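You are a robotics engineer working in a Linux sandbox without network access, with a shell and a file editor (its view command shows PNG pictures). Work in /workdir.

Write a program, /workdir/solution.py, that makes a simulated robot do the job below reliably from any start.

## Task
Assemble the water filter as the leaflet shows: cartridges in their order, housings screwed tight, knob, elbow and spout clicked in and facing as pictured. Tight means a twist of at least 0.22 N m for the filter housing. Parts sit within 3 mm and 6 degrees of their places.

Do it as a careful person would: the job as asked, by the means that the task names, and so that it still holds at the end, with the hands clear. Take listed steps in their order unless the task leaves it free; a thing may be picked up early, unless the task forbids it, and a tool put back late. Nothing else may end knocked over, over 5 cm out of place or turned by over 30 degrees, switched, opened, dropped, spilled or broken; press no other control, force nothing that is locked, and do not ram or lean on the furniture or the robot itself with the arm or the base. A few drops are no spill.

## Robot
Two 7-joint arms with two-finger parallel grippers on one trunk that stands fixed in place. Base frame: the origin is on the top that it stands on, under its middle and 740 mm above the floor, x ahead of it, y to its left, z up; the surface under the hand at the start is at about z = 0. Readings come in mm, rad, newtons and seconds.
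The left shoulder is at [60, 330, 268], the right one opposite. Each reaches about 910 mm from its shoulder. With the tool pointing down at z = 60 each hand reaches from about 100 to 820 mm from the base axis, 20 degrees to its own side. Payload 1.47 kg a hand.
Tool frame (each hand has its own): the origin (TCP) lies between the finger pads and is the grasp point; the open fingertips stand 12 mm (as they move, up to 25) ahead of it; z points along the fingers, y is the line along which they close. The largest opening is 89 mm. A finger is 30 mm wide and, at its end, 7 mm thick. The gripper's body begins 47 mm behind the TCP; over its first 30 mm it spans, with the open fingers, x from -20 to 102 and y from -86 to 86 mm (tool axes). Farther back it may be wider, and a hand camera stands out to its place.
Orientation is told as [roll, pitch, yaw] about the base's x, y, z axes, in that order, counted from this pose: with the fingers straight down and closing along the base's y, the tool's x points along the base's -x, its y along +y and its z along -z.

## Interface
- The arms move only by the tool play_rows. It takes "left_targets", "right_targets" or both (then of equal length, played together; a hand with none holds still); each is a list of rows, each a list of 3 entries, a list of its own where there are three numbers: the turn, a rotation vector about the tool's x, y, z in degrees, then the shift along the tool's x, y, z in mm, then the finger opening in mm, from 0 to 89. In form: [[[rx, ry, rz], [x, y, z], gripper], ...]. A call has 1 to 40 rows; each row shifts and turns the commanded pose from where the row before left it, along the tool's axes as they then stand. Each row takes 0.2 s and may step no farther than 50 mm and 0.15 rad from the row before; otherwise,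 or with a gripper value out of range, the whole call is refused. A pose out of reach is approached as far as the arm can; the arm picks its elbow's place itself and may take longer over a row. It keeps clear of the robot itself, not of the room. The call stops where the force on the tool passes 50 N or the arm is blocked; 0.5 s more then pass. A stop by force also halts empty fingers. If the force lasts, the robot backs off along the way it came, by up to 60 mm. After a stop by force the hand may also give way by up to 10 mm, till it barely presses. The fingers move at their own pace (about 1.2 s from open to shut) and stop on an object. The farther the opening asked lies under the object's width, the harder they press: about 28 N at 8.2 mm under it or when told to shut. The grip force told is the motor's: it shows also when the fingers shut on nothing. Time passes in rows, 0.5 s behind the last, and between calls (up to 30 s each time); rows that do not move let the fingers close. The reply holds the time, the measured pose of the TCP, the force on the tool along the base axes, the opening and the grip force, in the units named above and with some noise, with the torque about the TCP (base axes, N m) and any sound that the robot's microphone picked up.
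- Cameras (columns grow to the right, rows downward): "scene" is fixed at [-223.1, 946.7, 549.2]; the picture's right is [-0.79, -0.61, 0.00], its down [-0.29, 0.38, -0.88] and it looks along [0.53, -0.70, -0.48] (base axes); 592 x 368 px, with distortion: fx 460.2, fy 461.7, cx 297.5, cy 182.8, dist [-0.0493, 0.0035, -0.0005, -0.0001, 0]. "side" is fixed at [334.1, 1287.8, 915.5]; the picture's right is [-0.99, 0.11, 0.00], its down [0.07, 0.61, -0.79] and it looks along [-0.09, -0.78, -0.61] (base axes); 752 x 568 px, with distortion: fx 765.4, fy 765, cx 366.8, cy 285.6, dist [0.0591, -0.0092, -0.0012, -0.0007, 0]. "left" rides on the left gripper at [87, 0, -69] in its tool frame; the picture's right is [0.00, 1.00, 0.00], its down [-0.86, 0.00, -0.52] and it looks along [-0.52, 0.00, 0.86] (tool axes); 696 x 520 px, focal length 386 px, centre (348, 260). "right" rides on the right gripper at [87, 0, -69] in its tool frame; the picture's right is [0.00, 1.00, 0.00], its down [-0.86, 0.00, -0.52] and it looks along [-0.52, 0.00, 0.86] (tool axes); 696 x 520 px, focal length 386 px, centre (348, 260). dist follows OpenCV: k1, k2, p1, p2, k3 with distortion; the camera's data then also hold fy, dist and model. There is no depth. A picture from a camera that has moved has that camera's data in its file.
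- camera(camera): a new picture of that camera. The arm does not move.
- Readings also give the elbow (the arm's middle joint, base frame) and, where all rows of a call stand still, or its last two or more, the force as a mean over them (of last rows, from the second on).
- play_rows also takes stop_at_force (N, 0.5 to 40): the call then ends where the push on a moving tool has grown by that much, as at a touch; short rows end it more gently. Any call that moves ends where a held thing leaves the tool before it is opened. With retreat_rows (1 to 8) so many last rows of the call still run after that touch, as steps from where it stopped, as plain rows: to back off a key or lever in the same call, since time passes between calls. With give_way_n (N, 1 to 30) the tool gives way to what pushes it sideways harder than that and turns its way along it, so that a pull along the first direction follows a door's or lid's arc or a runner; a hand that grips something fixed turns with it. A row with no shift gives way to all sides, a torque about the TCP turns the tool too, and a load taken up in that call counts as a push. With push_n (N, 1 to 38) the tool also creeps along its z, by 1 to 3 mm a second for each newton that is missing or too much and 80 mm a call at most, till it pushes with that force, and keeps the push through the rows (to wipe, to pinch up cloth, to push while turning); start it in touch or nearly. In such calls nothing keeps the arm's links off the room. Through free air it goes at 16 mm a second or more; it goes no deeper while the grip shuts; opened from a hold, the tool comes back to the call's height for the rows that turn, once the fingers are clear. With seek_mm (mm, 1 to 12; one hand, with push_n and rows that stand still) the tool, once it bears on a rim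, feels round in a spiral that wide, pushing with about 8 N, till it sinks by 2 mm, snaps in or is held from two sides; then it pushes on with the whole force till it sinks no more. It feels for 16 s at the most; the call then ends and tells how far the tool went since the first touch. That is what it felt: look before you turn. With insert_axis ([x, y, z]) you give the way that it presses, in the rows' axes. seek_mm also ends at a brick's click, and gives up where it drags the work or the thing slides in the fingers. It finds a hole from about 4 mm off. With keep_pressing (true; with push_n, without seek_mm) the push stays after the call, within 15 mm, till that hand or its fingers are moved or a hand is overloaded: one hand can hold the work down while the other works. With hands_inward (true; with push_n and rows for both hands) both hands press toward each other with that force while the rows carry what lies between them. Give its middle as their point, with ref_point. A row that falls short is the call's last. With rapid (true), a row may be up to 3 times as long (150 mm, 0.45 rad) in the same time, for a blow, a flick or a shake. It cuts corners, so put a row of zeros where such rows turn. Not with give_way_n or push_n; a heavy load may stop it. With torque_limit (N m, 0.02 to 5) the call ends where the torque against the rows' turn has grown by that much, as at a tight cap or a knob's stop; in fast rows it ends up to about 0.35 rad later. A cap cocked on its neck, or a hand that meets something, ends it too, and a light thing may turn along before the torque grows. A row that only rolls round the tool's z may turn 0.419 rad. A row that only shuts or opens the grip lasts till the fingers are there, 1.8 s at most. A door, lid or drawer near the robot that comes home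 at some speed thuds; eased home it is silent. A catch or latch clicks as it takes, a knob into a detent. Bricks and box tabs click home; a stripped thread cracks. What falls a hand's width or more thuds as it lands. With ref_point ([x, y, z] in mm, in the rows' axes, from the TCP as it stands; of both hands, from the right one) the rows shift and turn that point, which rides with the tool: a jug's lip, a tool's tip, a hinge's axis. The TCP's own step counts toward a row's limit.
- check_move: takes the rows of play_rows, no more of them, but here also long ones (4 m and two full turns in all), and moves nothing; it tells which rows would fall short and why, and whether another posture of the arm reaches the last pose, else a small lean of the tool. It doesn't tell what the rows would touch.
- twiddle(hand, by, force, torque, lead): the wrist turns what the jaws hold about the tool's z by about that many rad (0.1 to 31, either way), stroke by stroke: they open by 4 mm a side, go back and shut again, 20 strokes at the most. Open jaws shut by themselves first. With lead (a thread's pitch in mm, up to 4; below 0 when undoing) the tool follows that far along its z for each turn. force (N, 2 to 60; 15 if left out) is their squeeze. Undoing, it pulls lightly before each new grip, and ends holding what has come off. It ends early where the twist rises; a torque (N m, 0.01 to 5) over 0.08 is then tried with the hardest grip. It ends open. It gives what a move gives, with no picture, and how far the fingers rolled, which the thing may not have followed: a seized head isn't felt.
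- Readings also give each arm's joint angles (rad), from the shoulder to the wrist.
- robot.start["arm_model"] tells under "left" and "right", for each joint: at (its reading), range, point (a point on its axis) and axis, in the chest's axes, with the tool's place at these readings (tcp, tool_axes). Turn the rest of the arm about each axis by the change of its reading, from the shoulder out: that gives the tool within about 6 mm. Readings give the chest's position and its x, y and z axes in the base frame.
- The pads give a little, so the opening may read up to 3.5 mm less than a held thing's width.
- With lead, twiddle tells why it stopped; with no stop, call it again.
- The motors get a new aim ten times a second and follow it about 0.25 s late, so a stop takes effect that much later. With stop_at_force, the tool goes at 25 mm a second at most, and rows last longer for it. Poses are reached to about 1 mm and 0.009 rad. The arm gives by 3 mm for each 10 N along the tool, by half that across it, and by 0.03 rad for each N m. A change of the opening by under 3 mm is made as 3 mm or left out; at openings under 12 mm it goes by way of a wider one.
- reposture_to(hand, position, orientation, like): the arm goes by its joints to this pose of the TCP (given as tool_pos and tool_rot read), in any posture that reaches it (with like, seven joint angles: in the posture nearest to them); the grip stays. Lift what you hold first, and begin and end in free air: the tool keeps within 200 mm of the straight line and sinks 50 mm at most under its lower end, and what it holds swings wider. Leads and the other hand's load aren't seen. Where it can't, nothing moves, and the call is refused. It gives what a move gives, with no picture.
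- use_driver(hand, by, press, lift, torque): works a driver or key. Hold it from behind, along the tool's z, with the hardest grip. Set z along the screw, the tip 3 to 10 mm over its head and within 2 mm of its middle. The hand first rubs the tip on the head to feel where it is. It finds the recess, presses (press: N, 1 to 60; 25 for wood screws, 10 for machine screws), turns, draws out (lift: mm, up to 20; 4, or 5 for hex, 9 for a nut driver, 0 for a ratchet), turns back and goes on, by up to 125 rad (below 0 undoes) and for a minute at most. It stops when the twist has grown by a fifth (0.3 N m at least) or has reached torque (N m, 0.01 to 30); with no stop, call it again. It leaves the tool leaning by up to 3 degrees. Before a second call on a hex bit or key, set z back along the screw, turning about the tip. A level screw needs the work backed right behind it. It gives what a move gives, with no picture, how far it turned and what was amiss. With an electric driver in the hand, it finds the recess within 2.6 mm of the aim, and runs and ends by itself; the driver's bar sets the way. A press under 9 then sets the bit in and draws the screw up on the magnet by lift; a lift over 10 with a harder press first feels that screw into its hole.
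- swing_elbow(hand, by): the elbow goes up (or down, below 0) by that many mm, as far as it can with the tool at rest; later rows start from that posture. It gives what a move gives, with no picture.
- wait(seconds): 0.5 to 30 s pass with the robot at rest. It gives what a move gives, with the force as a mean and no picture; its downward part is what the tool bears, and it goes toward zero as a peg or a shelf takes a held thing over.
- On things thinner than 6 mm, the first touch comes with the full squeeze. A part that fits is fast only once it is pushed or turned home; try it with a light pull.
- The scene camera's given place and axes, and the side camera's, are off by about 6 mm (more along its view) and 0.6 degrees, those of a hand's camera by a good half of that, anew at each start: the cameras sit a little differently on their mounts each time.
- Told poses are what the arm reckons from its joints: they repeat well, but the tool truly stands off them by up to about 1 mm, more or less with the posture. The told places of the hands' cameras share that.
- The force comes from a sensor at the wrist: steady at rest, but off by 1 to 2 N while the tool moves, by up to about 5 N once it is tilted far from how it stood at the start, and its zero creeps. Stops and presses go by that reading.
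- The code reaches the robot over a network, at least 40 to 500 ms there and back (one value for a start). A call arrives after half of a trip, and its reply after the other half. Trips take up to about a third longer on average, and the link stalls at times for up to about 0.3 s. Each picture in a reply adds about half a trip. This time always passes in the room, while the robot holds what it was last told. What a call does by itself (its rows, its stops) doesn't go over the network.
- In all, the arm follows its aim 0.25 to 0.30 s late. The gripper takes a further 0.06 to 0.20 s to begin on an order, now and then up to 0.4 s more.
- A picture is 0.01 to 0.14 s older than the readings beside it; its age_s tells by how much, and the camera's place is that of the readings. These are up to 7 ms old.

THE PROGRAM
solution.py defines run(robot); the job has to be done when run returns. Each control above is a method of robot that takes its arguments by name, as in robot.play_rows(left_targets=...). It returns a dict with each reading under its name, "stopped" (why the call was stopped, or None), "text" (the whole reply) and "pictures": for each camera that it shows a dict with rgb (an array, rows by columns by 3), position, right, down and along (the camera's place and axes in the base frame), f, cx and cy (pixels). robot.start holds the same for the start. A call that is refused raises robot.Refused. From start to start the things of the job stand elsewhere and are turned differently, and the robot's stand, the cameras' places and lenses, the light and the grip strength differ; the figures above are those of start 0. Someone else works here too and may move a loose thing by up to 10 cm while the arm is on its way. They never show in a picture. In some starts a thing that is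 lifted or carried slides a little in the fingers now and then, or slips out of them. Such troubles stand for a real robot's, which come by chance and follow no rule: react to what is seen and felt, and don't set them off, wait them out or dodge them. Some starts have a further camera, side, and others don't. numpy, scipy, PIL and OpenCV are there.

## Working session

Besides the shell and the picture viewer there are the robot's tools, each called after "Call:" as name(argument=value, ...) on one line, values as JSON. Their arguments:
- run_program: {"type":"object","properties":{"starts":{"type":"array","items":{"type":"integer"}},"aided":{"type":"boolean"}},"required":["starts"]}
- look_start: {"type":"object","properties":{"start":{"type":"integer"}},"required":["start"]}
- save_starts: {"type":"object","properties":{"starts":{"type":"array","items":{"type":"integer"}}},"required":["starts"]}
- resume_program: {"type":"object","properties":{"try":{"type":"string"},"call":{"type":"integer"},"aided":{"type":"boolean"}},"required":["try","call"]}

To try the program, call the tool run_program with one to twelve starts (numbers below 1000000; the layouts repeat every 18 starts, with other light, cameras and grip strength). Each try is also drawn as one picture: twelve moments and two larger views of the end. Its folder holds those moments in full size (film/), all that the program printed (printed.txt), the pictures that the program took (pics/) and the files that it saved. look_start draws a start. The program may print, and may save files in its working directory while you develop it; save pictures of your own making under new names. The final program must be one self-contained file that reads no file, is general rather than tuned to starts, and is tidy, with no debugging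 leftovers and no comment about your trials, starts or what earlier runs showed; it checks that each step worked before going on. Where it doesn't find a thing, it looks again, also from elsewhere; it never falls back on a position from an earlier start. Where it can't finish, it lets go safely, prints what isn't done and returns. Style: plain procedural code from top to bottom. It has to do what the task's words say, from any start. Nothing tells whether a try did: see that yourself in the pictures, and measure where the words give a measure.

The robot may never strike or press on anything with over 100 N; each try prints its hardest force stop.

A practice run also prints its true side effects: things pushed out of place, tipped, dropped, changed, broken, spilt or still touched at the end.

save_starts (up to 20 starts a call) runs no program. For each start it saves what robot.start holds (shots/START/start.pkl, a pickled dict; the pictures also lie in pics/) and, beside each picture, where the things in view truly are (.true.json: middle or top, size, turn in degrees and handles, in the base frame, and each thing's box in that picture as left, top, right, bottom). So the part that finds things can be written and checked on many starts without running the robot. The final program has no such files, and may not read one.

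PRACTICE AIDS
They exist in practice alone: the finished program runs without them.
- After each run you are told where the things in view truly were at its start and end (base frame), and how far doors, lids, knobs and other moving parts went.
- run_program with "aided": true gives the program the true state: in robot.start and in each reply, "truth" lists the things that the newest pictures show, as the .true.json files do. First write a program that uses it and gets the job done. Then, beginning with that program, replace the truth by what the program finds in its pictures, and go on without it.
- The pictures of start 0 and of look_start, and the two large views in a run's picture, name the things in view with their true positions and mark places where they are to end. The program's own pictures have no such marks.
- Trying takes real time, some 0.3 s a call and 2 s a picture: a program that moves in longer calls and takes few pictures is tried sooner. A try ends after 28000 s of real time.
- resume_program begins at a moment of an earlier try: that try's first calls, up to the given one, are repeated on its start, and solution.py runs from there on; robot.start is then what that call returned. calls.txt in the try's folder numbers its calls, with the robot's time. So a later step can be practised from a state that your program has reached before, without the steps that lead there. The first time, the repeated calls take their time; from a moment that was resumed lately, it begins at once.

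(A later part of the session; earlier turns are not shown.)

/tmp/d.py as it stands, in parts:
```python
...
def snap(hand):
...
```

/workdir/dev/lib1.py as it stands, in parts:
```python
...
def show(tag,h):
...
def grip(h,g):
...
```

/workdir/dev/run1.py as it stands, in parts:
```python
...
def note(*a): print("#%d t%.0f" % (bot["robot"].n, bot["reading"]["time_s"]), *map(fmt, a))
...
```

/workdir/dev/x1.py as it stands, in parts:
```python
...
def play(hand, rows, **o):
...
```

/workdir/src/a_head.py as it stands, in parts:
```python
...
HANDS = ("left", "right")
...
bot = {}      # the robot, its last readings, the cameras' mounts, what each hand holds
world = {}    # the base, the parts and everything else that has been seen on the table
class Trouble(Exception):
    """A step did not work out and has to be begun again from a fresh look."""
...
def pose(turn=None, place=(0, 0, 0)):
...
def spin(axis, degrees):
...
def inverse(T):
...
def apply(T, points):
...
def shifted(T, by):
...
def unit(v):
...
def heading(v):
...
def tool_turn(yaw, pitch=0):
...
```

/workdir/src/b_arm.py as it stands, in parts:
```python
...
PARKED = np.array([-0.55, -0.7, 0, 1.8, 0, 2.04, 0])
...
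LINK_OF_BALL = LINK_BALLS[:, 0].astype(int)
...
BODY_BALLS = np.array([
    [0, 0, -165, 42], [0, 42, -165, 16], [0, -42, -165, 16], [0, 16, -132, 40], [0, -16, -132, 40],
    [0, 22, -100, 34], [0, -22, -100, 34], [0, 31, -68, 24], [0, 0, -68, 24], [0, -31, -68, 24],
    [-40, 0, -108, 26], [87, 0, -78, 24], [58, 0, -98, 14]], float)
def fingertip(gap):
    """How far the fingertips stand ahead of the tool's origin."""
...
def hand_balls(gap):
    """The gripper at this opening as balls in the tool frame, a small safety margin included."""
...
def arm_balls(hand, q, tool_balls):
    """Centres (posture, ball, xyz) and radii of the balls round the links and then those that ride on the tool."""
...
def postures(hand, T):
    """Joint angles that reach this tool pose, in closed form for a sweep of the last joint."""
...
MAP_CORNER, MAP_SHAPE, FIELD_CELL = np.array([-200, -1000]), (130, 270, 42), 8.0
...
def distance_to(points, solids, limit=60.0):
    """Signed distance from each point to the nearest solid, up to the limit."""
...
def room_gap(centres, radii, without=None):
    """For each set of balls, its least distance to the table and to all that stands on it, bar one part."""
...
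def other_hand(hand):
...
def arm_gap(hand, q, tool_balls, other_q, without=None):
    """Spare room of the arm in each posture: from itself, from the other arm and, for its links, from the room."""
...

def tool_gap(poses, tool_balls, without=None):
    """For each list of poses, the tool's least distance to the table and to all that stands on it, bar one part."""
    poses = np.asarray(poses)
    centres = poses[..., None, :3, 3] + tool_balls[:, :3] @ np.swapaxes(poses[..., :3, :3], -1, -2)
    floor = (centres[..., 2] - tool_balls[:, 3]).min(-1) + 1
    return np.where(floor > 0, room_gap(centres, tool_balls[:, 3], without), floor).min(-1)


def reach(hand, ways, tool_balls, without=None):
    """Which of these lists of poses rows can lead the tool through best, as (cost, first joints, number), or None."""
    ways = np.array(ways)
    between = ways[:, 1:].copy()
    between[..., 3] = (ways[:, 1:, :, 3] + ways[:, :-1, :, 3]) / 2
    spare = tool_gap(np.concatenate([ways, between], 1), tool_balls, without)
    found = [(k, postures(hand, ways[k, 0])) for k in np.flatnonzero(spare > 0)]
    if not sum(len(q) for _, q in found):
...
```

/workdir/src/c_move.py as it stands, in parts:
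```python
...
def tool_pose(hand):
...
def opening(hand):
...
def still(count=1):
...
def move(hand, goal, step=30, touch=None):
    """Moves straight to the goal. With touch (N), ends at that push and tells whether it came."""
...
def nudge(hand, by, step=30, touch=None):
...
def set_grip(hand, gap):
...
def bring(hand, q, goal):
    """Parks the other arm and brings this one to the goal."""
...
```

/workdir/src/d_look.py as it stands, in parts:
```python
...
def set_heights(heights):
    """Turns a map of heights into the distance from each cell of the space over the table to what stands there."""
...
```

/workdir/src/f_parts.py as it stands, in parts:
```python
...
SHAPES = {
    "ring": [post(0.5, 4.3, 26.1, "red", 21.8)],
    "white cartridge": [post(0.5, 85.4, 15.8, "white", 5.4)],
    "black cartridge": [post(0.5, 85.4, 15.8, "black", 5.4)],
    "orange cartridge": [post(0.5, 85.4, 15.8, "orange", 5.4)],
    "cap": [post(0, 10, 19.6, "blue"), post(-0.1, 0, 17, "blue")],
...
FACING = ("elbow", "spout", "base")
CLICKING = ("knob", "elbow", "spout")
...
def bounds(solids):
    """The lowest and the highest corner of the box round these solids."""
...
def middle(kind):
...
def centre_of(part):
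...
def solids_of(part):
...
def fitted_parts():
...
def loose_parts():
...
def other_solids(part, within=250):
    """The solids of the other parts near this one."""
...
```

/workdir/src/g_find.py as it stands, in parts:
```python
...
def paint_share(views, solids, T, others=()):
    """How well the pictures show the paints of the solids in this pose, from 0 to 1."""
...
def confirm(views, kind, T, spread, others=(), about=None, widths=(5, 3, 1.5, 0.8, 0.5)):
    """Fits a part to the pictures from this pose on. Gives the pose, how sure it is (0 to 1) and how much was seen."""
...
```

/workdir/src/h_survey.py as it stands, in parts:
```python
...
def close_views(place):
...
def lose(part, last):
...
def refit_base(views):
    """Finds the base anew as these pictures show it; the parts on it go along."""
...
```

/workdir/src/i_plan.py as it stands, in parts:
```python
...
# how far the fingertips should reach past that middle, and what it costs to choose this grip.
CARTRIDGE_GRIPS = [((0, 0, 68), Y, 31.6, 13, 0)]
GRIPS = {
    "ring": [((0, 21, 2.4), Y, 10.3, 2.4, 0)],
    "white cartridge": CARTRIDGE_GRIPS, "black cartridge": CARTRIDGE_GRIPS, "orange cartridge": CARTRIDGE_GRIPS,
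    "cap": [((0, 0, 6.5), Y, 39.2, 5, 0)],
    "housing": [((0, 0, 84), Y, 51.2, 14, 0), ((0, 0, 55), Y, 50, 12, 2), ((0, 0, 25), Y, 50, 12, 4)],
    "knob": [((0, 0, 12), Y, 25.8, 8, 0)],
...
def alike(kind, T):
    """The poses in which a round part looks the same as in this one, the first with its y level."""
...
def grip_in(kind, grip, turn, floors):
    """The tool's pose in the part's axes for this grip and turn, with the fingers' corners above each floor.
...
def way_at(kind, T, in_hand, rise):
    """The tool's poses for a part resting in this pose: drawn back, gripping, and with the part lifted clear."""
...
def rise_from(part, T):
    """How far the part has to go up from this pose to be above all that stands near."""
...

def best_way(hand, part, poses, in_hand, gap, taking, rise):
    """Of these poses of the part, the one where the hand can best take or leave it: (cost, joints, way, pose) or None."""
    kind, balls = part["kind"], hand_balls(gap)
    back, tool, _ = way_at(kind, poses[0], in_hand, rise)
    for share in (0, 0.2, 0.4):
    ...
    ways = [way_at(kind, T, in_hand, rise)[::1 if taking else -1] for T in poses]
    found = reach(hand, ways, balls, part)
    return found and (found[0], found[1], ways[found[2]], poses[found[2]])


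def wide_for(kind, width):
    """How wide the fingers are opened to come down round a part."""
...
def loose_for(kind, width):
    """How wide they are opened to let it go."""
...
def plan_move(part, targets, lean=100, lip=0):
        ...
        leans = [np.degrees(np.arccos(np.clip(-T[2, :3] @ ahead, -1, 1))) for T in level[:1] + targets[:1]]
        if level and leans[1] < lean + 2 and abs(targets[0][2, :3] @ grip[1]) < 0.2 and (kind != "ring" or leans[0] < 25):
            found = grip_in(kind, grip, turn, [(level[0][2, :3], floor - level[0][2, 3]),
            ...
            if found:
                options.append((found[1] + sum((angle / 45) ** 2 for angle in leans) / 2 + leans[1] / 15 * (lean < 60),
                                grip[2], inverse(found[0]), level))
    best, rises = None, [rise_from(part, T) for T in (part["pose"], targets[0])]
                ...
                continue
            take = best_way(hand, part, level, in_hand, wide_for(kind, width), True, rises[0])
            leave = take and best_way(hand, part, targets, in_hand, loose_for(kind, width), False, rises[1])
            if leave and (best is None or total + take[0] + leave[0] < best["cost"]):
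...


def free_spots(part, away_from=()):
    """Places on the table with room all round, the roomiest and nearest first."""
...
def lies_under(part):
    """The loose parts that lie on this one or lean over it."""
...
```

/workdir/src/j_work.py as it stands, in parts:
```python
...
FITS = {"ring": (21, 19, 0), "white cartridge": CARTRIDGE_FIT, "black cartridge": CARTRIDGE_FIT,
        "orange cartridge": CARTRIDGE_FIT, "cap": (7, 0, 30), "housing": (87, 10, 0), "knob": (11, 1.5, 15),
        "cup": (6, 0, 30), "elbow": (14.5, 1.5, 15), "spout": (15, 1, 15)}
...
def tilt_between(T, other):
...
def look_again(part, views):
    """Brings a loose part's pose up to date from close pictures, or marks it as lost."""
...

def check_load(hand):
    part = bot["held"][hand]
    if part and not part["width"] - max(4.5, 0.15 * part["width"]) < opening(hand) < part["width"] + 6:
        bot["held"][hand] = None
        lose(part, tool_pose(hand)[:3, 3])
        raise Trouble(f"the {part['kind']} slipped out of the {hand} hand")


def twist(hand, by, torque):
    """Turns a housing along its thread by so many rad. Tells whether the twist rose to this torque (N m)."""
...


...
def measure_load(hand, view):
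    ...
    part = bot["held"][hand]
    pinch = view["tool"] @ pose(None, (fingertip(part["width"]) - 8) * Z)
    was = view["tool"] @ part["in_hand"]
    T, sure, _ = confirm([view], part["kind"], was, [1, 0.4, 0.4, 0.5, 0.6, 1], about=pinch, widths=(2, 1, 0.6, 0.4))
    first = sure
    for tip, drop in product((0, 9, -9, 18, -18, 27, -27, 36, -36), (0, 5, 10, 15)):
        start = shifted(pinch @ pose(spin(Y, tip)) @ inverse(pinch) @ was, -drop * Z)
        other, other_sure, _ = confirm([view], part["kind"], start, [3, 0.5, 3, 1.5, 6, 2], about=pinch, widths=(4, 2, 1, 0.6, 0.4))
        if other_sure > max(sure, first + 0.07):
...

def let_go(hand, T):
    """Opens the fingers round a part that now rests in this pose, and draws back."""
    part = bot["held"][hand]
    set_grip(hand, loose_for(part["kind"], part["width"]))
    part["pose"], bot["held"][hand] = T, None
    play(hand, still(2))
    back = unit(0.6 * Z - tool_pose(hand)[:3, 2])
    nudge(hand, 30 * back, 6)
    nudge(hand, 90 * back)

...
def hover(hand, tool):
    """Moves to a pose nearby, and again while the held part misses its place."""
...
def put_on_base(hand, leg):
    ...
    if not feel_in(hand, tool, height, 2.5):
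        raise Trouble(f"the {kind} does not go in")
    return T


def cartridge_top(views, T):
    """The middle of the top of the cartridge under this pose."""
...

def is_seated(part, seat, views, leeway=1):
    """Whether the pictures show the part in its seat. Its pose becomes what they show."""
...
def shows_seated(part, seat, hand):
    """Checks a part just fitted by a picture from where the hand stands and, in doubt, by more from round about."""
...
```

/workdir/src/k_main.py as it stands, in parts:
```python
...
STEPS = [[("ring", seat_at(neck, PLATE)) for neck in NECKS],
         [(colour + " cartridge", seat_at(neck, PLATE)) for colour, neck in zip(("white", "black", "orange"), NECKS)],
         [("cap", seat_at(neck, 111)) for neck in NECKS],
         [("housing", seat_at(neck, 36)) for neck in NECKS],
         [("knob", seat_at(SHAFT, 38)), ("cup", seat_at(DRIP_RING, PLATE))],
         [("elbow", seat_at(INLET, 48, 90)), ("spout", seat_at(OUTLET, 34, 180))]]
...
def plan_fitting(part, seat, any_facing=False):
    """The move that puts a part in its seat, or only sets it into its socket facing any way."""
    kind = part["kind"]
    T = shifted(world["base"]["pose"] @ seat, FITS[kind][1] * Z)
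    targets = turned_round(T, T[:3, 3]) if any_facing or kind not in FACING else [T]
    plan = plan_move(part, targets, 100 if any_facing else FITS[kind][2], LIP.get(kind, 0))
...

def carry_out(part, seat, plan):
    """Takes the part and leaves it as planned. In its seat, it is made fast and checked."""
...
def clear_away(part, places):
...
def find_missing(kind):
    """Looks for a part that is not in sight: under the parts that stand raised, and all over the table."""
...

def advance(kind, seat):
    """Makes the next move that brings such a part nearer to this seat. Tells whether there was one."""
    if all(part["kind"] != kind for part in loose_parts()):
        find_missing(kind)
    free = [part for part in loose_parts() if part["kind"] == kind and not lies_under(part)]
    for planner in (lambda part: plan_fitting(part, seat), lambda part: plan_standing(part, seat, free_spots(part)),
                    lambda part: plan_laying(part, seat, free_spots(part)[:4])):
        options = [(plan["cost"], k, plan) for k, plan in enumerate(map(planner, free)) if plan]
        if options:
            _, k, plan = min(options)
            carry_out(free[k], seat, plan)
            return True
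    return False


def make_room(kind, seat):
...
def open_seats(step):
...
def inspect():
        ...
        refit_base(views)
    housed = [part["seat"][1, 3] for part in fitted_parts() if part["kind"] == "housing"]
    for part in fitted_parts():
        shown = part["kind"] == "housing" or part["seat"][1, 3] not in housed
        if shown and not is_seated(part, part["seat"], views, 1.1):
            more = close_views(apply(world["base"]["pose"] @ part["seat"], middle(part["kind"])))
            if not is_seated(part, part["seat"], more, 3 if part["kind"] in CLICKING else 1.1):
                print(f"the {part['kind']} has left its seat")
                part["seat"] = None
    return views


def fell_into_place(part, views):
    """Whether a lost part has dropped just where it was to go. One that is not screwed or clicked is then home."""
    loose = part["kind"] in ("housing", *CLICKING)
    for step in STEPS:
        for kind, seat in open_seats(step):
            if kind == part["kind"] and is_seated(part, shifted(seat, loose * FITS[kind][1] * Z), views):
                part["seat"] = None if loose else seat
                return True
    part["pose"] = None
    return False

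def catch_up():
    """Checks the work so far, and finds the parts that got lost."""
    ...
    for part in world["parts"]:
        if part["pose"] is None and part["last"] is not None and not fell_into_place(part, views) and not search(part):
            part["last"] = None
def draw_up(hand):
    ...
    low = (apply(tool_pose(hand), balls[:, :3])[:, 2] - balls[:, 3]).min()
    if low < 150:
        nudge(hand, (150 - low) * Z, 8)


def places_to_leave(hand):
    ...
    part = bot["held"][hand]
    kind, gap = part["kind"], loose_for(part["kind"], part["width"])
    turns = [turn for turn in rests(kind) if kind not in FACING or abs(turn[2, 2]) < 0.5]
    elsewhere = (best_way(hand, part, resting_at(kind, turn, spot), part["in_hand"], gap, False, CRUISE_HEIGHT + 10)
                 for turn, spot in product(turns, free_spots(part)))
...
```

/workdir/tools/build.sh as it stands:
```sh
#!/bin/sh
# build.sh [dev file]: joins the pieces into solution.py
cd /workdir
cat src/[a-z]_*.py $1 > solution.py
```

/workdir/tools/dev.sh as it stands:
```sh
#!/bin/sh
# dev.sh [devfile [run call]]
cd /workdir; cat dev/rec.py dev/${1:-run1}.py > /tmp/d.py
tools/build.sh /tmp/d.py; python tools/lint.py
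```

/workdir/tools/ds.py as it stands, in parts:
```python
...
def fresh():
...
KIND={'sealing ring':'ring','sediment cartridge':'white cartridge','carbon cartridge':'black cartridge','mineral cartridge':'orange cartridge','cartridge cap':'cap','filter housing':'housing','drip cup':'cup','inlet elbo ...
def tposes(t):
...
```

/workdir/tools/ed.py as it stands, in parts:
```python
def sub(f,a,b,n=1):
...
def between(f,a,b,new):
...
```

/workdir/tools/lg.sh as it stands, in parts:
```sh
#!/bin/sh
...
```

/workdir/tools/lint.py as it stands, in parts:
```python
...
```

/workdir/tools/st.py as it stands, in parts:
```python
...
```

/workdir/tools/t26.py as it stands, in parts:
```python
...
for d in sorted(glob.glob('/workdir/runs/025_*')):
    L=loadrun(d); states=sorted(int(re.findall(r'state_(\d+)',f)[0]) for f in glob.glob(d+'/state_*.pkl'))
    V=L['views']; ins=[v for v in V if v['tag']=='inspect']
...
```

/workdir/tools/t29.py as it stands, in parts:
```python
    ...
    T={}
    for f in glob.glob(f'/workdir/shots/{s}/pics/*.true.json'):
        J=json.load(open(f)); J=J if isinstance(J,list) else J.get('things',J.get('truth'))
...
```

```bash
cd /workdir && cat tools/crop.py; tools/lg.sh 025_start6 60 141 'XX|  over|in hand|aim' | head -50; python tools/crop.py 025_start6 1-100 200,400,11 130
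```

```text
# crop.py run state calls x,y,z size : crops round a point
exec(open('/workdir/tools/st.py').read())
run=sys.argv[1]; loadstate(sorted(glob.glob('/workdir/runs/%s/state_*.pkl'%run))[0]); L=loadrun('/workdir/runs/'+run)
a,b=map(int,sys.argv[2].split('-')); P=np.array(sys.argv[3].split(','),float); half=float(sys.argv[4]) if len(sys.argv)>4 else 50
ims=[]
for v in L['views']:
    if a<=v['call']<=b:
        q=apply(inverse(camera_pose(v)),P); p=pixels(v,q); n=int(2*half*v['f']/np.linalg.norm(q))
        im=cv2.resize(gam(cv2.getRectSubPix(v['rgb'],(n,n),(float(p[0]),float(p[1]))),0.7),(330,330),interpolation=cv2.INTER_CUBIC)
        cv2.putText(im,str(v['call']),(3,20),0,0.7,(255,255,0),2); ims.append(im)
sheet(ims[:10],min(5,len(ims)))
#74 calibrated left 0.89 [322.4 5.8 0.0] -2.49
#74 calibrated right 0.88 [322.1 5.6 0.0] -2.59
#74 found base [322.1 5.6 28.1]
#74 found ring [238.7 364.1 13.4]
#74 found ring [156.2 373.0 13.5]
#74 found ring [321.2 355.2 13.4]
#74 found housing [480.7 -49.1 25.8]
#74 found housing [539.0 -238.6 26.0]
#74 found housing [170.4 104.3 25.4]
#74 found orange cartridge [468.1 175.0 42.8]
#74 found black cartridge [401.4 459.3 43.0]
#74 found white cartridge [40.7 161.3 42.9]
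#74 found elbow [183.1 -88.2 8.5]
#74 found cap [486.1 59.7 5.0]
#74 found cap [195.6 229.5 5.1]
#74 found cap [429.5 324.9 5.3]
#74 found knob [471.0 -190.0 10.2]
#74 found cup [100.8 -70.8 10.1]
#74 found spout [359.5 -282.0 87.7]
#74 == MOVE ring left seat 3.68 lean 0>0 [321.2 355.2 13.4] -> [346.6 104.6 51.0]
#79 look_again ring 0.95 [0.4 -0.0 0.1] 0.15
#83 grip ring 9.20 [0.2 -0.2 0.1]
#95   felt 0 [0.0 0.0 0.0] -1.63 [-0.1 -0.4 -1.6]
#101 seated? ring 1 0.85 [0.9 0.2 -0.7] 0.68 0
#101 == MOVE ring left seat 5.67 lean 0>0 [238.7 364.1 13.4] -> [343.0 22.9 50.9]
#104 look_again ring 0.97 [-0.9 0.7 0.2] 0.20
#108 grip ring 9.50 [0.1 -0.2 -0.2]
#121   felt 0 [0.0 0.0 0.0] -0.80 [0.3 0.3 -0.8]
#127 seated? ring 1 0.82 [-0.7 0.4 -0.1] 0.42 0
#127 == MOVE cap left table 1.81 lean 15>15 [195.6 229.5 5.1] -> [536.0 415.8 0.1]
#130 look_again cap 0.96 [0.3 -0.3 -0.1] 0.07
#134 grip cap 39.20 [0.5 0.8 0.0]
#141 put down cap [-0.5 0.7 0.2]
no hand can get at the ring
no hand can get at the ring
no hand can get at the ring
no hand can get at the ring
no hand can get at the ring
Not in place: ring, white cartridge, black cartridge, orange cartridge, cap, cap, cap, housing, housing, housing, knob, cup, elbow, spout
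```

View /workdir/view/a.png

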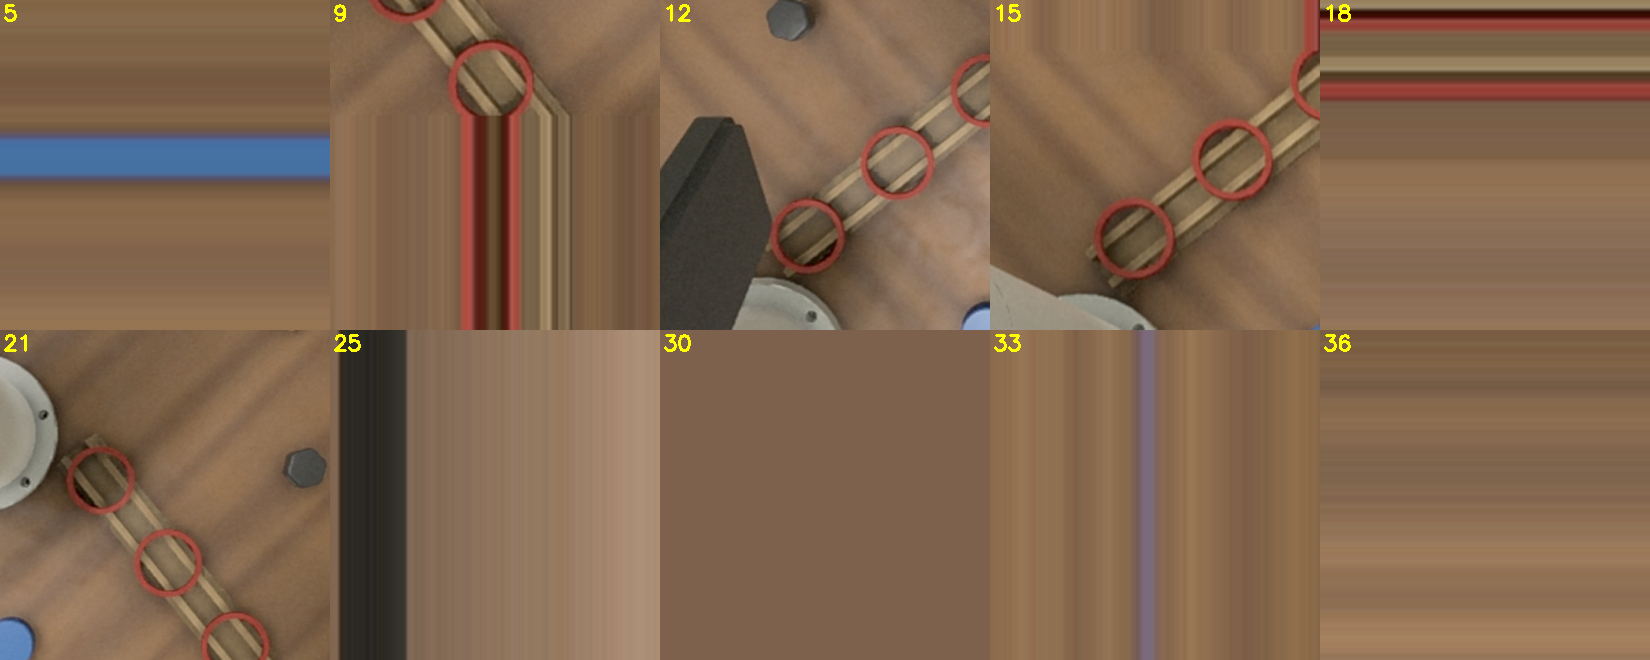

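```bash
cd /workdir && python tools/t23.py
```

```text
[156.22 372.99  13.53]
left 0 spare>0 9 ik 24 armgap best -0.0 both 0 reach 0
left 15 spare>0 8 ik 18 armgap best 14.0 both 3 reach 3
left -15 spare>0 13 ik 18 armgap best 20.0 both 8 reach 6
left 30 spare>0 11 ik 19 armgap best 26.0 both 6 reach 5
left -30 spare>0 12 ik 19 armgap best 27.0 both 11 reach 11
left 45 spare>0 13 ik 21 armgap best 27.0 both 11 reach 10
left -45 spare>0 0 ik 22 armgap best 27.0 both 0 reach 0
right 0 spare>0 9 ik 12 armgap best -30.0 both 0 reach 0
right 15 spare>0 8 ik 12 armgap best 6.0 both 2 reach 2
right -15 spare>0 13 ik 12 armgap best 3.0 both 1 reach 0
right 30 spare>0 11 ik 11 armgap best 27.0 both 3 reach 2
right -30 spare>0 12 ik 11 armgap best 27.0 both 3 reach 2
right 45 spare>0 13 ik 11 armgap best 27.0 both 5 reach 3
right -45 spare>0 0 ik 11 armgap best 27.0 both 0 reach 0
```

```bash
cd /workdir && grep -il "ring" runs/00[2-9]_start0/printed.txt runs/01*_start0/printed.txt | head -20; cat > dev/x2.py <<'EOF'
exec(open('/workdir/dev/run1.py').read())
def assemble():
    GRIPS["ring"] = [((0, 0, 2.4), Y, 52.2, 5, 0)]
    globals()["wide_for"] = lambda k, w: w + 13
    globals()["loose_for"] = lambda k, w: w + 10
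    kind, seat = STEPS[0][1]
    part = max((p for p in loose_parts() if p["kind"] == "ring"), key=lambda p: p["pose"][0, 3]); hand = "left"
    tools = [pose(tool_turn(yaw), part["pose"][:3, 3] + (fingertip(52) - 3) * Z) for yaw in (0, 180)]
    f = reach(hand, [[shifted(t, 110 * Z), t] for t in tools], hand_balls(65), part); tool = tools[f[2]]
    bring(hand, f[1], shifted(tool, 110 * Z)); set_grip(hand, 65); move(hand, shifted(tool, 10 * Z)); move(hand, tool, 2, touch=4)
    for g in (54, 50, 47, 43):
        set_grip(hand, g); play(hand, still(3)); snap(hand); note("grip", g, opening(hand), bot["reading"]["left_gripper_force"])
    nudge(hand, 40 * Z, 5); snap(hand); note(opening(hand), [t for t in bot["robot"].truth if t["name"] == "sealing ring"])
INSPECT = False
def withdraw(hand): pass
EOF
tools/dev.sh x2 >/dev/null
```

```text
runs/002_start0/printed.txt
runs/004_start0/printed.txt
runs/005_start0/printed.txt
runs/007_start0/printed.txt
runs/008_start0/printed.txt
runs/012_start0/printed.txt
runs/013_start0/printed.txt
runs/017_start0/printed.txt
```

Call:
resume_program(try="025_start0", call=105, aided=true)

```text
start 0: the program ran to its end; ended at 207 s after 20 calls; force stops 0; side effects: none; picture: runs/032_start0/film.png
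truly, at the start (base frame, mm): filter base middle [245.0, 195.0, 29.0], turned -90.0 degrees; sealing ring middle [87.0, 475.0, 13.0], turned 89.0 degrees; sediment cartridge middle [324.0, 412.0, 43.0], turned 39.0 degrees; cartridge cap middle [412.0, 353.0, 6.0], turned 79.0 degrees; sealing ring middle [170.0, 474.0, 13.0], turned 89.0 degrees; carbon cartridge middle [420.0, 601.0, 43.0], turned -13.0 degrees; cartridge cap middle [135.0, 229.0, 6.0], turned -2.0 degrees; sealing ring middle [253.0, 473.0, 13.0], turned 89.0 degrees; mineral cartridge middle [16.0, 472.0, 43.0], turned 65.0 degrees; cartridge cap middle [387.0, 287.0, 6.0], turned -178.0 degrees; drip cup middle [366.0, 12.0, 10.0], turned 165.0 degrees; filter housing middle [416.0, 147.0, 26.0], turned 124.0 degrees; filter housing middle [488.0, -121.0, 26.0], turned -112.0 degrees; filter housing middle [71.0, -108.0, 26.0], turned -42.0 degrees; filter spout middle [327.0, -146.0, 88.0], turned -94.0 degrees; inlet elbow middle [353.0, 134.0, 8.0], turned 112.0 degrees
truly, at the end (base frame, mm): filter base middle [245.0, 195.0, 29.0], turned -90.0 degrees; sealing ring middle [87.0, 475.0, 13.0], turned 89.0 degrees; sediment cartridge middle [324.0, 412.0, 43.0], turned 39.0 degrees; cartridge cap middle [412.0, 353.0, 6.0], turned 79.0 degrees; sealing ring middle [170.0, 473.0, 13.0], turned 89.0 degrees; carbon cartridge middle [420.0, 601.0, 43.0], turned -13.0 degrees; cartridge cap middle [135.0, 229.0, 6.0], turned -2.0 degrees; sealing ring middle [264.0, 295.0, 34.0], turned 46.0 degrees; mineral cartridge middle [16.0, 472.0, 43.0], turned 65.0 degrees; cartridge cap middle [387.0, 287.0, 6.0], turned -178.0 degrees; drip cup middle [366.0, 12.0, 10.0], turned 165.0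 degrees; filter housing middle [416.0, 147.0, 26.0], turned 124.0 degrees; filter housing middle [488.0, -121.0, 26.0], turned -112.0 degrees; filter housing middle [71.0, -108.0, 26.0], turned -42.0 degrees; filter spout middle [327.0, -146.0, 88.0], turned -94.0 degrees; inlet elbow middle [353.0, 134.0, 8.0], turned 112.0 degrees
```

```bash
cd /workdir && grep -v '^ *$' runs/032_start0/printed.txt | cut -c1-700; python - <<'EOF'
import glob,cv2,numpy as np,os
fs=sorted(glob.glob('/workdir/runs/032_start0/pics/*.png'),key=lambda f:int(os.path.basename(f).split('_')[0]))[-5:]
cv2.imwrite('/workdir/view/a.png',np.hstack([(255*(cv2.imread(f)[170:430,200:500]/255.)**.7).astype(np.uint8) for f in fs]))
EOF
```

```text
resuming /workdir/runs/021_start0/state_105.pkl 0
#114 t194 grip 54 54.00 0.10
#117 t197 grip 50 50.40 0.80
#120 t200 grip 47 46.40 0.10
#123 t203 grip 43 43.20 0.80
#125 t206 42.40 [{'name': 'sealing ring', 'centre': [87.0, 475.0, 13.0], 'size': [52.0, 52.0, 4.0], 'yaw': 89.0, 'tilt': 0, 'foot_top_z': [11.0, 16.0]}, {'name': 'sealing ring', 'centre': [170.0, 473.0, 13.0], 'size': [52.0, 52.0, 4.0], 'yaw': 89.0, 'tilt': 0, 'foot_top_z': [11.0, 16.0]}, {'name': 'sealing ring', 'centre': [264.0, 295.0, 34.0], 'size': [52.0, 52.0, 4.0], 'yaw': 46.0, 'tilt': 0, 'foot_top_z': [32.0, 37.0]}]
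Not in place: ring, ring, white cartridge, black cartridge, orange cartridge, cap, cap, cap, housing, housing, housing, knob, cup, elbow, spout
#125 t206 END
```

View /workdir/view/a.png

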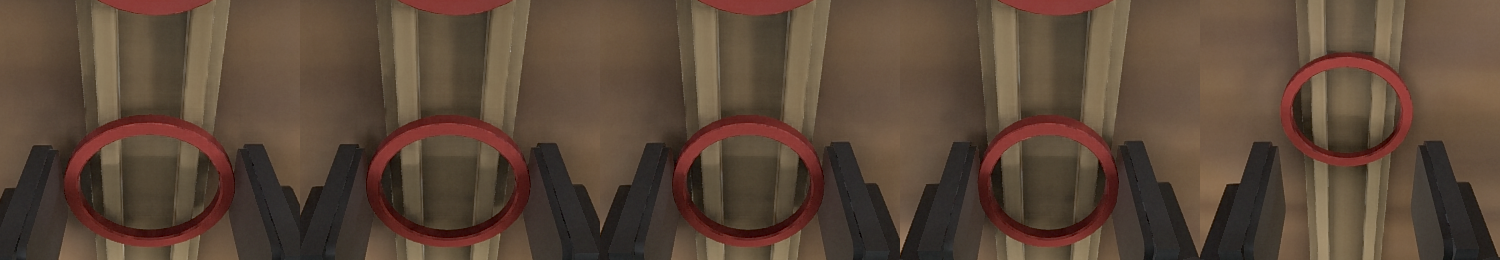

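```bash
cd /workdir && cat > tools/t30.py <<'EOF'
exec(open('/workdir/tools/st.py').read())
loadstate('/workdir/runs/025_start6/state_127.pkl')
part=[p for p in loose_parts() if p['kind']=='ring'][0]; kind='ring'; grip=GRIPS[kind][0]
in_hand=inverse(grip_in(kind,grip,np.c_[np.cross(Y,-Z),Y,-Z],[])[0]); balls=hand_balls(22); rise=rise_from(part,part['pose'])
for hand in HANDS:
  for T in alike(kind,part['pose']):
    way=way_at(kind,T,in_hand,rise); sp=tool_gap([way],balls,part)[0]
    q=postures(hand,way[1])
    if sp<-5 or not len(q): continue
    g=arm_gap(hand,q,balls[:13],PARKED,part); k=g.argmax()
    c,r=arm_balls(hand,q[k],balls); c=c[0]; link=np.r_[LINK_OF_BALL,np.full(len(balls),6)]
    G=np.linalg.norm(c[:,None]-c,axis=2)-r[:,None]-r
    o,orad=arm_balls(other_hand(hand),PARKED,balls); O=np.linalg.norm(c[:,None]-o[0],axis=2)-r[:,None]-orad
    d=distance_to(c,world['fixed'],200.)-r
    print(hand,way[1][:2,3].round(),'x',round(heading(way[1][:3,0])),'sp',round(sp),'gap',round(g[k]),q[k].round(1),{a*10+b:round(G[link==a][:,link==b].min()) for a,b in ((6,0),(6,1),(5,0),(5,1),(4,0),(4,1),(3,0))},'other',round(O.min()),'stand',[round(d[link==l].min()) for l in (3,4,5)])
EOF
python tools/t30.py
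```

```text
left [167. 355.] x 30 sp -4 gap -23 [ 1.8  0.5 -2.4  3.1 -2.5 -0.5  2.4] {60: -3, 61: 110, 50: 12, 51: 57, 40: 87, 41: 49, 30: 117} other 360 stand [152, 138, 38]
left [171. 358.] x 45 sp 7 gap -13 [ 1.8  0.4 -2.4  3.  -2.6 -0.5  2.8] {60: 7, 61: 113, 50: 17, 51: 61, 40: 93, 41: 54, 30: 121} other 374 stand [152, 143, 42]
left [174. 362.] x 60 sp 18 gap -2 [ 1.2 -0.7 -1.   3.1  2.2 -0.7 -1. ] {60: 18, 61: 111, 50: 22, 51: 57, 40: 7, 41: 33, 30: 110} other 407 stand [152, 70, 45]
left [177. 368.] x 75 sp 19 gap -1 [ 1.2 -0.7 -1.1  3.1  2.1 -0.8 -0.7] {60: 19, 61: 110, 50: 25, 51: 58, 40: 6, 41: 33, 30: 111} other 413 stand [152, 70, 48]
left [177. 373.] x 90 sp 17 gap -1 [ 1.1 -0.7 -1.   3.1  2.2 -0.7 -0.5] {60: 18, 61: 114, 50: 27, 51: 60, 40: 12, 41: 36, 30: 113} other 419 stand [152, 73, 50]
left [177. 378.] x 105 sp 16 gap -1 [ 1.6  0.4 -2.3  3.  -2.5 -0.5 -2.6] {60: 17, 61: 112, 50: 29, 51: 67, 40: 100, 41: 60, 30: 126} other 379 stand [152, 153, 51]
left [174. 383.] x 120 sp 16 gap -2 [ 1.7  0.3 -2.4  3.  -2.6 -0.5 -2.3] {60: 17, 61: 112, 50: 29, 51: 68, 40: 104, 41: 63, 30: 129} other 391 stand [152, 154, 51]
left [171. 388.] x 135 sp 16 gap 0 [ 1.  -0.7 -1.1  3.1  2.1 -0.8  0.2] {60: 18, 61: 113, 50: 28, 51: 60, 40: 8, 41: 34, 30: 112} other 411 stand [152, 71, 50]
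left [167. 391.] x 150 sp 19 gap -1 [ 0.9 -0.7 -1.   3.1  2.2 -0.7  0.3] {60: 19, 61: 114, 50: 25, 51: 59, 40: 11, 41: 36, 30: 112} other 404 stand [152, 73, 48]
left [162. 393.] x 165 sp 13 gap -7 [ 1.2  0.7 -2.2  3.1 -2.2 -0.7 -2.2] {60: 13, 61: 113, 50: 22, 51: 58, 40: 81, 41: 43, 30: 112} other 341 stand [152, 137, 46]
right [167. 355.] x 30 sp -4 gap -37 [ 0.9  1.4  1.4  1.  -1.4  1.5  1.3] {60: 571, 61: 459, 50: 500, 51: 384, 40: 382, 41: 248, 30: 207} other -22 stand [137, 124, 37]
right [171. 358.] x 45 sp 7 gap -38 [ 1.   1.3  1.   0.9 -0.9  1.3  1. ] {60: 576, 61: 475, 50: 506, 51: 387, 40: 385, 41: 248, 30: 209} other -23 stand [152, 123, 41]
right [174. 362.] x 60 sp 18 gap -34 [ 1.   1.3  1.1  0.9 -1.   1.4  0.7] {60: 576, 61: 472, 50: 511, 51: 389, 40: 388, 41: 249, 30: 209} other -19 stand [152, 125, 45]
right [177. 368.] x 75 sp 19 gap -30 [-2.1 -1.4 -1.9  0.8 -1.2  1.4  0.4] {60: 590, 61: 467, 50: 532, 51: 390, 40: 400, 41: 249, 30: 209} other -15 stand [130, 126, 48]
right [177. 373.] x 90 sp 17 gap -32 [ 1.1  1.3  0.9  0.7 -0.8  1.3  0.1] {60: 591, 61: 472, 50: 525, 51: 392, 40: 395, 41: 249, 30: 209} other -17 stand [152, 122, 50]
right [177. 378.] x 105 sp 16 gap -30 [-2.  -1.4 -2.1  0.6 -1.   1.4 -0.2] {60: 604, 61: 472, 50: 542, 51: 393, 40: 403, 41: 248, 30: 209} other -15 stand [121, 121, 51]
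right [174. 383.] x 120 sp 16 gap -43 [ 1.4  1.3 -0.1  0.6  0.1  1.3 -0.7] {60: 615, 61: 483, 50: 547, 51: 395, 40: 404, 41: 247, 30: 209} other -28 stand [116, 104, 51]
```

```bash
cd /workdir && cat > /tmp/e.py <<'EOF'
exec(open('/workdir/tools/ed.py').read())
# keep-out round the arms' feet
between('b_arm','def tool_gap(','def reach(','''def tool_gap(poses, tool_balls, without=None):
    """For each list of poses, the tool's least distance to the table and to all that stands on it, bar one part.

    The berth that the robot gives the feet of its arms counts as taken.
    """
    poses, radii = np.asarray(poses), tool_balls[:, 3]
    centres = poses[..., None, :3, 3] + tool_balls[:, :3] @ np.swapaxes(poses[..., :3, :3], -1, -2)
    floor = (centres[..., 2] - radii).min(-1) + 1
    berth = np.interp(centres[..., 2], [100, 140, 180], [81, 73, 69]) + np.minimum(radii, 0.5 + 0.7 * radii)
    gap = np.min([np.linalg.norm(centres[..., :2] - shoulder[:2], axis=-1) - berth for shoulder in bot["shoulder"].values()], 0)
    gap = np.minimum(np.where(centres[..., 2] < 300, gap, np.inf).min(-1), room_gap(centres, radii, without))
    return np.where(floor > 0, gap, floor).min(-1)


''')
sub('i_plan','''def best_way(hand, part, poses, in_hand, gap, taking, rise):''','''def best_way(hand, part, poses, in_hand, width, taking, rise):''')
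sub('i_plan','''    kind, balls = part["kind"], hand_balls(gap)
''','''    kind = part["kind"]
    balls = hand_balls((wide_for if taking else loose_for)(kind, width))
''')
sub('i_plan','found = reach(hand, ways, balls, part)','found = reach(hand, ways, np.vstack([balls, hand_balls(width)[len(BODY_BALLS):]]), part)')
sub('i_plan','in_hand, wide_for(kind, width), True','in_hand, width, True')
sub('i_plan','in_hand, loose_for(kind, width), False','in_hand, width, False')
sub('k_main','''    kind, gap = part["kind"], loose_for(part["kind"], part["width"])
''','''    kind = part["kind"]
''')
sub('k_main','part["in_hand"], gap, False','part["in_hand"], part["width"], False')
sub('i_plan','''                options.append((found[1] + sum((angle / 45) ** 2 for angle in leans) / 2 + leans[1] / 15 * (lean < 60),
                                grip[2], inverse(found[0]), level))''','''                cost = found[1] + sum((angle / 45) ** 2 for angle in leans) / 2 + leans[1] / 15 * (lean < 60)
                options.append((cost + world["chance"].uniform(0, world["unrest"]), grip[2], inverse(found[0]), level))''')
sub('i_plan','''(kind != "ring" or leans[0] < 25)''','''(kind != "ring" or leans[0] < 10)''')
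sub('i_plan','''CARTRIDGE_GRIPS = [((0, 0, 68), Y, 31.6, 13, 0)]''','''CARTRIDGE_GRIPS = [((0, 0, 68), Y, 31.6, 13, 0), ((0, 0, 68), Y, 31.6, 5, 3)]''')
between('j_work','def check_load(','def twist(','''def check_load(hand):
    part = bot["held"][hand]
    if part and opening(hand) < bot["grip"][hand] + 2.2:
        bot["held"][hand] = None
        lose(part, tool_pose(hand)[:3, 3])
        raise Trouble(f"the {part['kind']} slipped out of the {hand} hand")


''')
sub('j_work','''    pinch = view["tool"] @ pose(None, (fingertip(part["width"]) - 8) * Z)
''','''    pinch = view["tool"] @ pose(None, (fingertip(part["width"]) - (2.4 if part["kind"] == "ring" else 8)) * Z)
''')
sub('j_work','''    for tip, drop in product((0, 9, -9, 18, -18, 27, -27, 36, -36), (0, 5, 10, 15)):
        start = shifted(pinch @ pose(spin(Y, tip)) @ inverse(pinch) @ was, -drop * Z)
''','''    slips = [(Y, tip, drop) for tip, drop in product((0, 9, -9, 18, -18, 27, -27, 36, -36), (0, 5, 10, 15))]
    if part["kind"] == "ring":
        slips = [(axis, side * tip, 0) for tip, axis, side in product(range(0, 90, 9), (X, Y), (1, -1))]
    for axis, tip, drop in slips:
        start = shifted(pinch @ pose(spin(axis, tip)) @ inverse(pinch) @ was, -drop * Z)
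''')
sub('j_work','''        raise Trouble(f"the {kind} does not go in")
    return T
''','''        raise Trouble(f"the {kind} does not go in")
    if kind == "ring":
        hover(hand, pose(tool[:3, :3], [*tool[:2, 3], tool_pose(hand)[2, 3] + 1]))
    return T
''')
between('j_work','def is_seated(',None,'''def sighted_at(part, T, views):
    """The pose near this one in which the pictures show the part, or None. A ring may have caught on the rim of its neck."""
    kind, others = part["kind"], other_solids(part)
    if kind == "ring":
        poses = [T] + [T @ pose(spin(Z, yaw)) @ pose(spin(Y, -19), -24 * X) @ pose(None, 25 * X) for yaw in range(0, 360, 20)]
        shares = [paint_share(views, SHAPES[kind], option, others) - 0.1 * (option is T) for option in poses]
        note("ring?", len(views), shares[0], max(shares[1:]))
        return poses[np.argmax(shares)] if max(shares) > 0.33 else None
    fit, sure, _ = confirm(views, kind, T, [1, 1, 2, 2, 2, 4], others, widths=(3, 1.5, 0.8, 0.5))
    note("seated?", kind, len(views), sure, apply(fit - T, middle(kind)), tilt_between(fit, T), heading((T[:3, :3].T @ fit[:3, 0])))
    return fit if sure > {"knob": 0.25, "cup": 0.48}.get(kind, 0.35) else None


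def is_seated(part, seat, views, leeway=1):
    """Whether the pictures show the part in this pose on the base. Its pose becomes what they show."""
    T = world["base"]["pose"] @ seat
    fit = part["pose"] = sighted_at(part, T, views)
    if fit is None:
        return False
    off = np.linalg.norm(apply(fit - T, middle(part["kind"])))
    turned = abs(heading(T[:3, :3].T @ fit[:3, 0])) if part["kind"] in FACING else 0
    if off < 2.3 * leeway and max(tilt_between(fit, T), turned) < 4.5 * leeway:
        part["pose"] = T
    return part["pose"] is T


def check_seat(part, views):
    """Makes sure that a fitted part is home, by these pictures and, in doubt, by more from round about."""
    seat = part["seat"]
    if is_seated(part, seat, views):
        return
    place = apply(world["base"]["pose"] @ seat, middle(part["kind"]))
    part["pose"] = world["base"]["pose"] @ seat
    views = close_views(place)
    refit_base(views)
    if not is_seated(part, seat, views, 3 if part["kind"] in CLICKING else 1.15):
        part["seat"] = None
        if part["pose"] is None:
            lose(part, place)
        raise Trouble(f"the {part['kind']} is not home")


def finger_work(ways, gap, part):
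    """Brings an empty hand with this opening to the start of the best of these ways. Gives hand and way, or None."""
    for hand in sorted(HANDS, key=is_parked):
        found = reach(hand, ways, hand_balls(gap), part)
        if found and bring(hand, found[1], ways[found[2]][0]):
            set_grip(hand, gap)
            return hand, ways[found[2]]
    return None


def press_ring(part, seat):
    """Pushes down a ring that has caught on the rim of its neck, with a finger on either side of the neck."""
    tools = [pose(tool_turn(heading(part["pose"][:3, 0]) + yaw), apply(world["base"]["pose"] @ seat, (6 + fingertip(45)) * Z))
             for yaw in (90, -90, 70, -70, 110, -110)]
    found = finger_work([[shifted(tool, 110 * Z), tool] for tool in tools], 50, part)
    if found:
        hand, (above, tool) = found
        set_grip(hand, 45)
        move(hand, shifted(tool, 22 * Z))
        move(hand, shifted(tool, 22 * Z))
        t = move(hand, tool, 1.5, touch=12)
        note("pressed", t, (tool_pose(hand) - tool)[:3, 3], np.array(bot["reading"][hand + "_ft_force"]))
        set_grip(hand, 55)
        move(hand, above, 10)
        check_fitting(hand, part, seat)
    return bool(found)


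def check_fitting(hand, part, seat):
    set_grip(hand, 89)
    part["seat"] = seat
    views = [snap(hand)]
    refit_base(views)
    check_seat(part, views)


def draw_ring(part, by):
    """Draws a ring that no hand can take so far along its rack or over the table, with shut fingers inside it."""
    way, ways = unit(by), []
    for yaw, lean in product(range(-60, 61, 15), (20, -20, 35, -35, 50, -50)):
        turn = tool_turn(heading(way) + yaw + 180 * (lean < 0), lean)
        tool = pose(turn, part["pose"][:3, 3] + 10 * way + 1.5 * Z - turn @ [-15 * np.sign(lean), 0, fingertip(0)])
        ways.append([shifted(tool, 120 * unit(0.6 * Z - turn[:, 2])), tool, shifted(tool, by + 8 * way), shifted(tool, by + 100 * Z)])
    found = finger_work(ways, 0, part)
    if found:
        hand, (back, *poses) = found
        was = part["pose"]
        look_again(part, [snap(hand)])
        inside, drawn, above = (shifted(tool, (part["pose"] - was)[:3, 3]) for tool in poses)
        move(hand, inside + (back - inside) * 0.1, 5, touch=4)
        if move(hand, inside, 1.2, touch=2.5):
            nudge(hand, 1.2 * Z)
        note("drawing", (tool_pose(hand) - inside)[:3, 3])
        nudge(hand, (drawn - inside)[:3, 3], 4, touch=5)
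        note("drawn", (tool_pose(hand) - drawn)[:3, 3])
        part["pose"] = shifted(part["pose"], ((tool_pose(hand) - inside)[:3, 3] - 8 * way) * [1, 1, 0])
        nudge(hand, -3 * way + 10 * Z, 3)
        move(hand, above)
    return bool(found)
''')
sub('k_main','''    let_go(hand, T)
    set_grip(hand, 89)
    if not tight:
        raise Trouble("the housing does not come tight")
    part["seat"] = seat
    if not shows_seated(part, seat, hand):
        part["seat"] = None
        raise Trouble(f"the {kind} is not home")
''','''    let_go(hand, T)
    if not tight:
        raise Trouble("the housing does not come tight")
    check_fitting(hand, part, seat)
''')
between('k_main','def advance(','    for planner in','''def advance(kind, seat):
    """Makes the next move that brings such a part nearer to this seat. Tells whether there was one."""
    if all(part["kind"] != kind for part in loose_parts()):
        find_missing(kind)
    free = [part for part in loose_parts() if part["kind"] == kind and not lies_under(part)]
    axis = apply(world["base"]["pose"] @ seat, np.arange(0, 60, 5)[:, None] * Z)
    for part in loose_parts():
        if distance_to(axis, solids_of(part)).min() < bounds(SHAPES[kind])[1][1]:
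            if part["kind"] != kind and clear_away(part, axis[:1]):
                return True
            if part["kind"] == kind == "ring" and np.linalg.norm((centre_of(part) - axis[0])[:2]) < 8 and press_ring(part, seat):
                return True
            if part["kind"] == kind:
                free = [part]
''')
sub('k_main','''            carry_out(free[k], seat, plan)
            return True
    return False
''','''            carry_out(free[k], seat, plan)
            return True
    return kind == "ring" and any(draw_ring(part, by) for part in free for by in ways_to_draw(part, seat))
''')
sub('k_main','''def carry_out(''','''def ways_to_draw(part, seat):
    """The clear shifts of a ring, along its rack or else over the table, after which a hand can fit it."""
    was = part["pose"]
    places = world["rack"] if 6 < was[2, 3] < 16 else free_spots(part)
    for by in sorted((np.r_[place[:2] - was[:2, 3], 0] for place in places), key=np.linalg.norm):
        if np.linalg.norm(by) > 30 and room_gap(apply(was, 8 * Z) + np.linspace(0.3, 1, 12)[:, None] * by, 28, part) > 0:
            part["pose"] = shifted(was, by)
            plan, part["pose"] = plan_fitting(part, seat), was
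            if plan:
                yield by


def carry_out(''')
between('k_main','''    housed = [part''','def catch_up(','''    housed = [part["seat"][1, 3] for part in fitted_parts() if part["kind"] == "housing"]
    for part in fitted_parts():
        if part["kind"] == "housing" or part["seat"][1, 3] not in housed:
            check_seat(part, views)
    return views


def fell_on_its_seat(part, views):
    """Whether a lost part has dropped just where it was to go. One that is not screwed or clicked may then be home."""
    loose = part["kind"] in ("housing", *CLICKING)
    for kind, seat in open_seats(chain(*STEPS)):
        if kind == part["kind"]:
            if is_seated(part, shifted(seat, loose * FITS[kind][1] * Z), views) and not loose:
                part["seat"] = seat
            if part["pose"] is not None:
                return True
    return False


''')
sub('k_main','not fell_into_place(part, views)','not fell_on_its_seat(part, views)')
sub('k_main','''    if low < 150:
        nudge(hand, (150 - low) * Z, 8)''','''    if low < 150:
        way = Z if bot["held"][hand] else unit(0.6 * Z - tool_pose(hand)[:3, 2])
        nudge(hand, min((150 - low) / way[2], 80) * way, 8)
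        nudge(hand, max(0, 150 - low - 80 * way[2]) * Z, 8)''')
EOF
python /tmp/e.py && tools/dev.sh | grep -v note
```

```text
unused: ['time']
```

```bash
cd /workdir && cat > tools/t31.py <<'EOF'
# offline planning of whole layouts
exec(open('/workdir/tools/st.py').read())
import re
def note(*a): pass
OUT=[]
def carry_out(part,seat,plan):
    part['moves']+=1; w,l=plan["take"][2][1],plan["leave"][2][1]
    s='%s%s %s %.0f>%.0f c%.0f'%(part['kind'].replace(' cartridge','')[:5],{'seat':'','table':'*T','socket':'*S'}[plan['end']],plan['hand'][0],*(np.degrees(np.arccos(np.clip(-x[2,2],-1,1))) for x in (w,l)),plan['cost'])
    if plan['cost']>7 or plan['end']=='table' and part['kind']!='housing' or '-v' in sys.argv: OUT.append(s)
    part['pose']=plan['leave'][3]
    if plan['end']=='seat': part['seat']=seat; part['pose']=world['base']['pose']@seat
class Drawn(Exception): pass
def finger_work(ways,gap,part):
    if any(reach(h,ways,hand_balls(gap),part) for h in HANDS): raise Drawn
_draw=draw_ring
def draw_ring(part,by):
    try: return _draw(part,by)
    except Drawn: OUT.append('DRAW %s'%by.round()); part['pose']=shifted(part['pose'],by); return True
def catch_up(): pass
def recover(h): pass
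def look_round(p): OUT.append('LOOKROUND')
def find_missing(k): raise Trouble('missing '+k)
MOST_TROUBLES=1
for s in map(int,[a for a in sys.argv[1:] if a!='-v']):
    ds=[d for d in sorted(glob.glob('/workdir/runs/0[2-9]*_start%d'%s)) if glob.glob(d+'/state_*') and 'calibrated' in open(d+'/printed.txt').read()]
    if ds:
        loadstate(min(glob.glob(ds[-1]+'/state_*'),key=lambda f:int(re.findall(r'state_(\d+)',f)[0])))
        world['rack']=[centre_of(p) for p in world['parts'] if p['kind']=='ring' and p['pose'] is not None]
    else:
        fresh(); T={}
        for f in glob.glob(f'/workdir/shots/{s}/pics/*.true.json'):
            J=json.load(open(f)); J=J if isinstance(J,list) else J.get('things',J.get('truth'))
            for t in J: T[t['name'],tuple(np.round(np.array(t['centre'])/5))]=t
        for t in T.values(): world['parts'].append(dict(kind=KIND[t['name']],pose=tposes(t)[0],seat=None,last=None,moves=0))
        world['base']=[p for p in world['parts'] if p['kind']=='base'][0]; world['base']['seat']=np.eye(4); set_heights(np.zeros(MAP_SHAPE[:2])); world['walls']=np.array([[-400,-800],[800,800.]])
        world['parts'].append(dict(kind='knob',pose=pose(None,[600,0,0]),seat=None,last=None,moves=0))
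        world['rack']=[centre_of(p) for p in world['parts'] if p['kind']=='ring']
    world['in doubt']=False
    OUT.clear(); t=time.time(); assemble()
    print(s,'state' if ds else 'truth','%.0fs'%(time.time()-t),'LEFT',[k for k,_ in open_seats(chain(*STEPS))][:3],' | '.join(OUT),flush=True)
EOF
(python tools/t31.py 6 13 16 10 5 9 8 15 2 > /tmp/a.txt 2>&1 & python tools/t31.py 0 1 3 4 7 11 12 14 17 > /tmp/b.txt 2>&1; wait); cat /tmp/a.txt /tmp/b.txt
```

```text
Still running in the background as job /tmp/bash_jobs.1000/6f33f7f32ebf (pid 7608).
```

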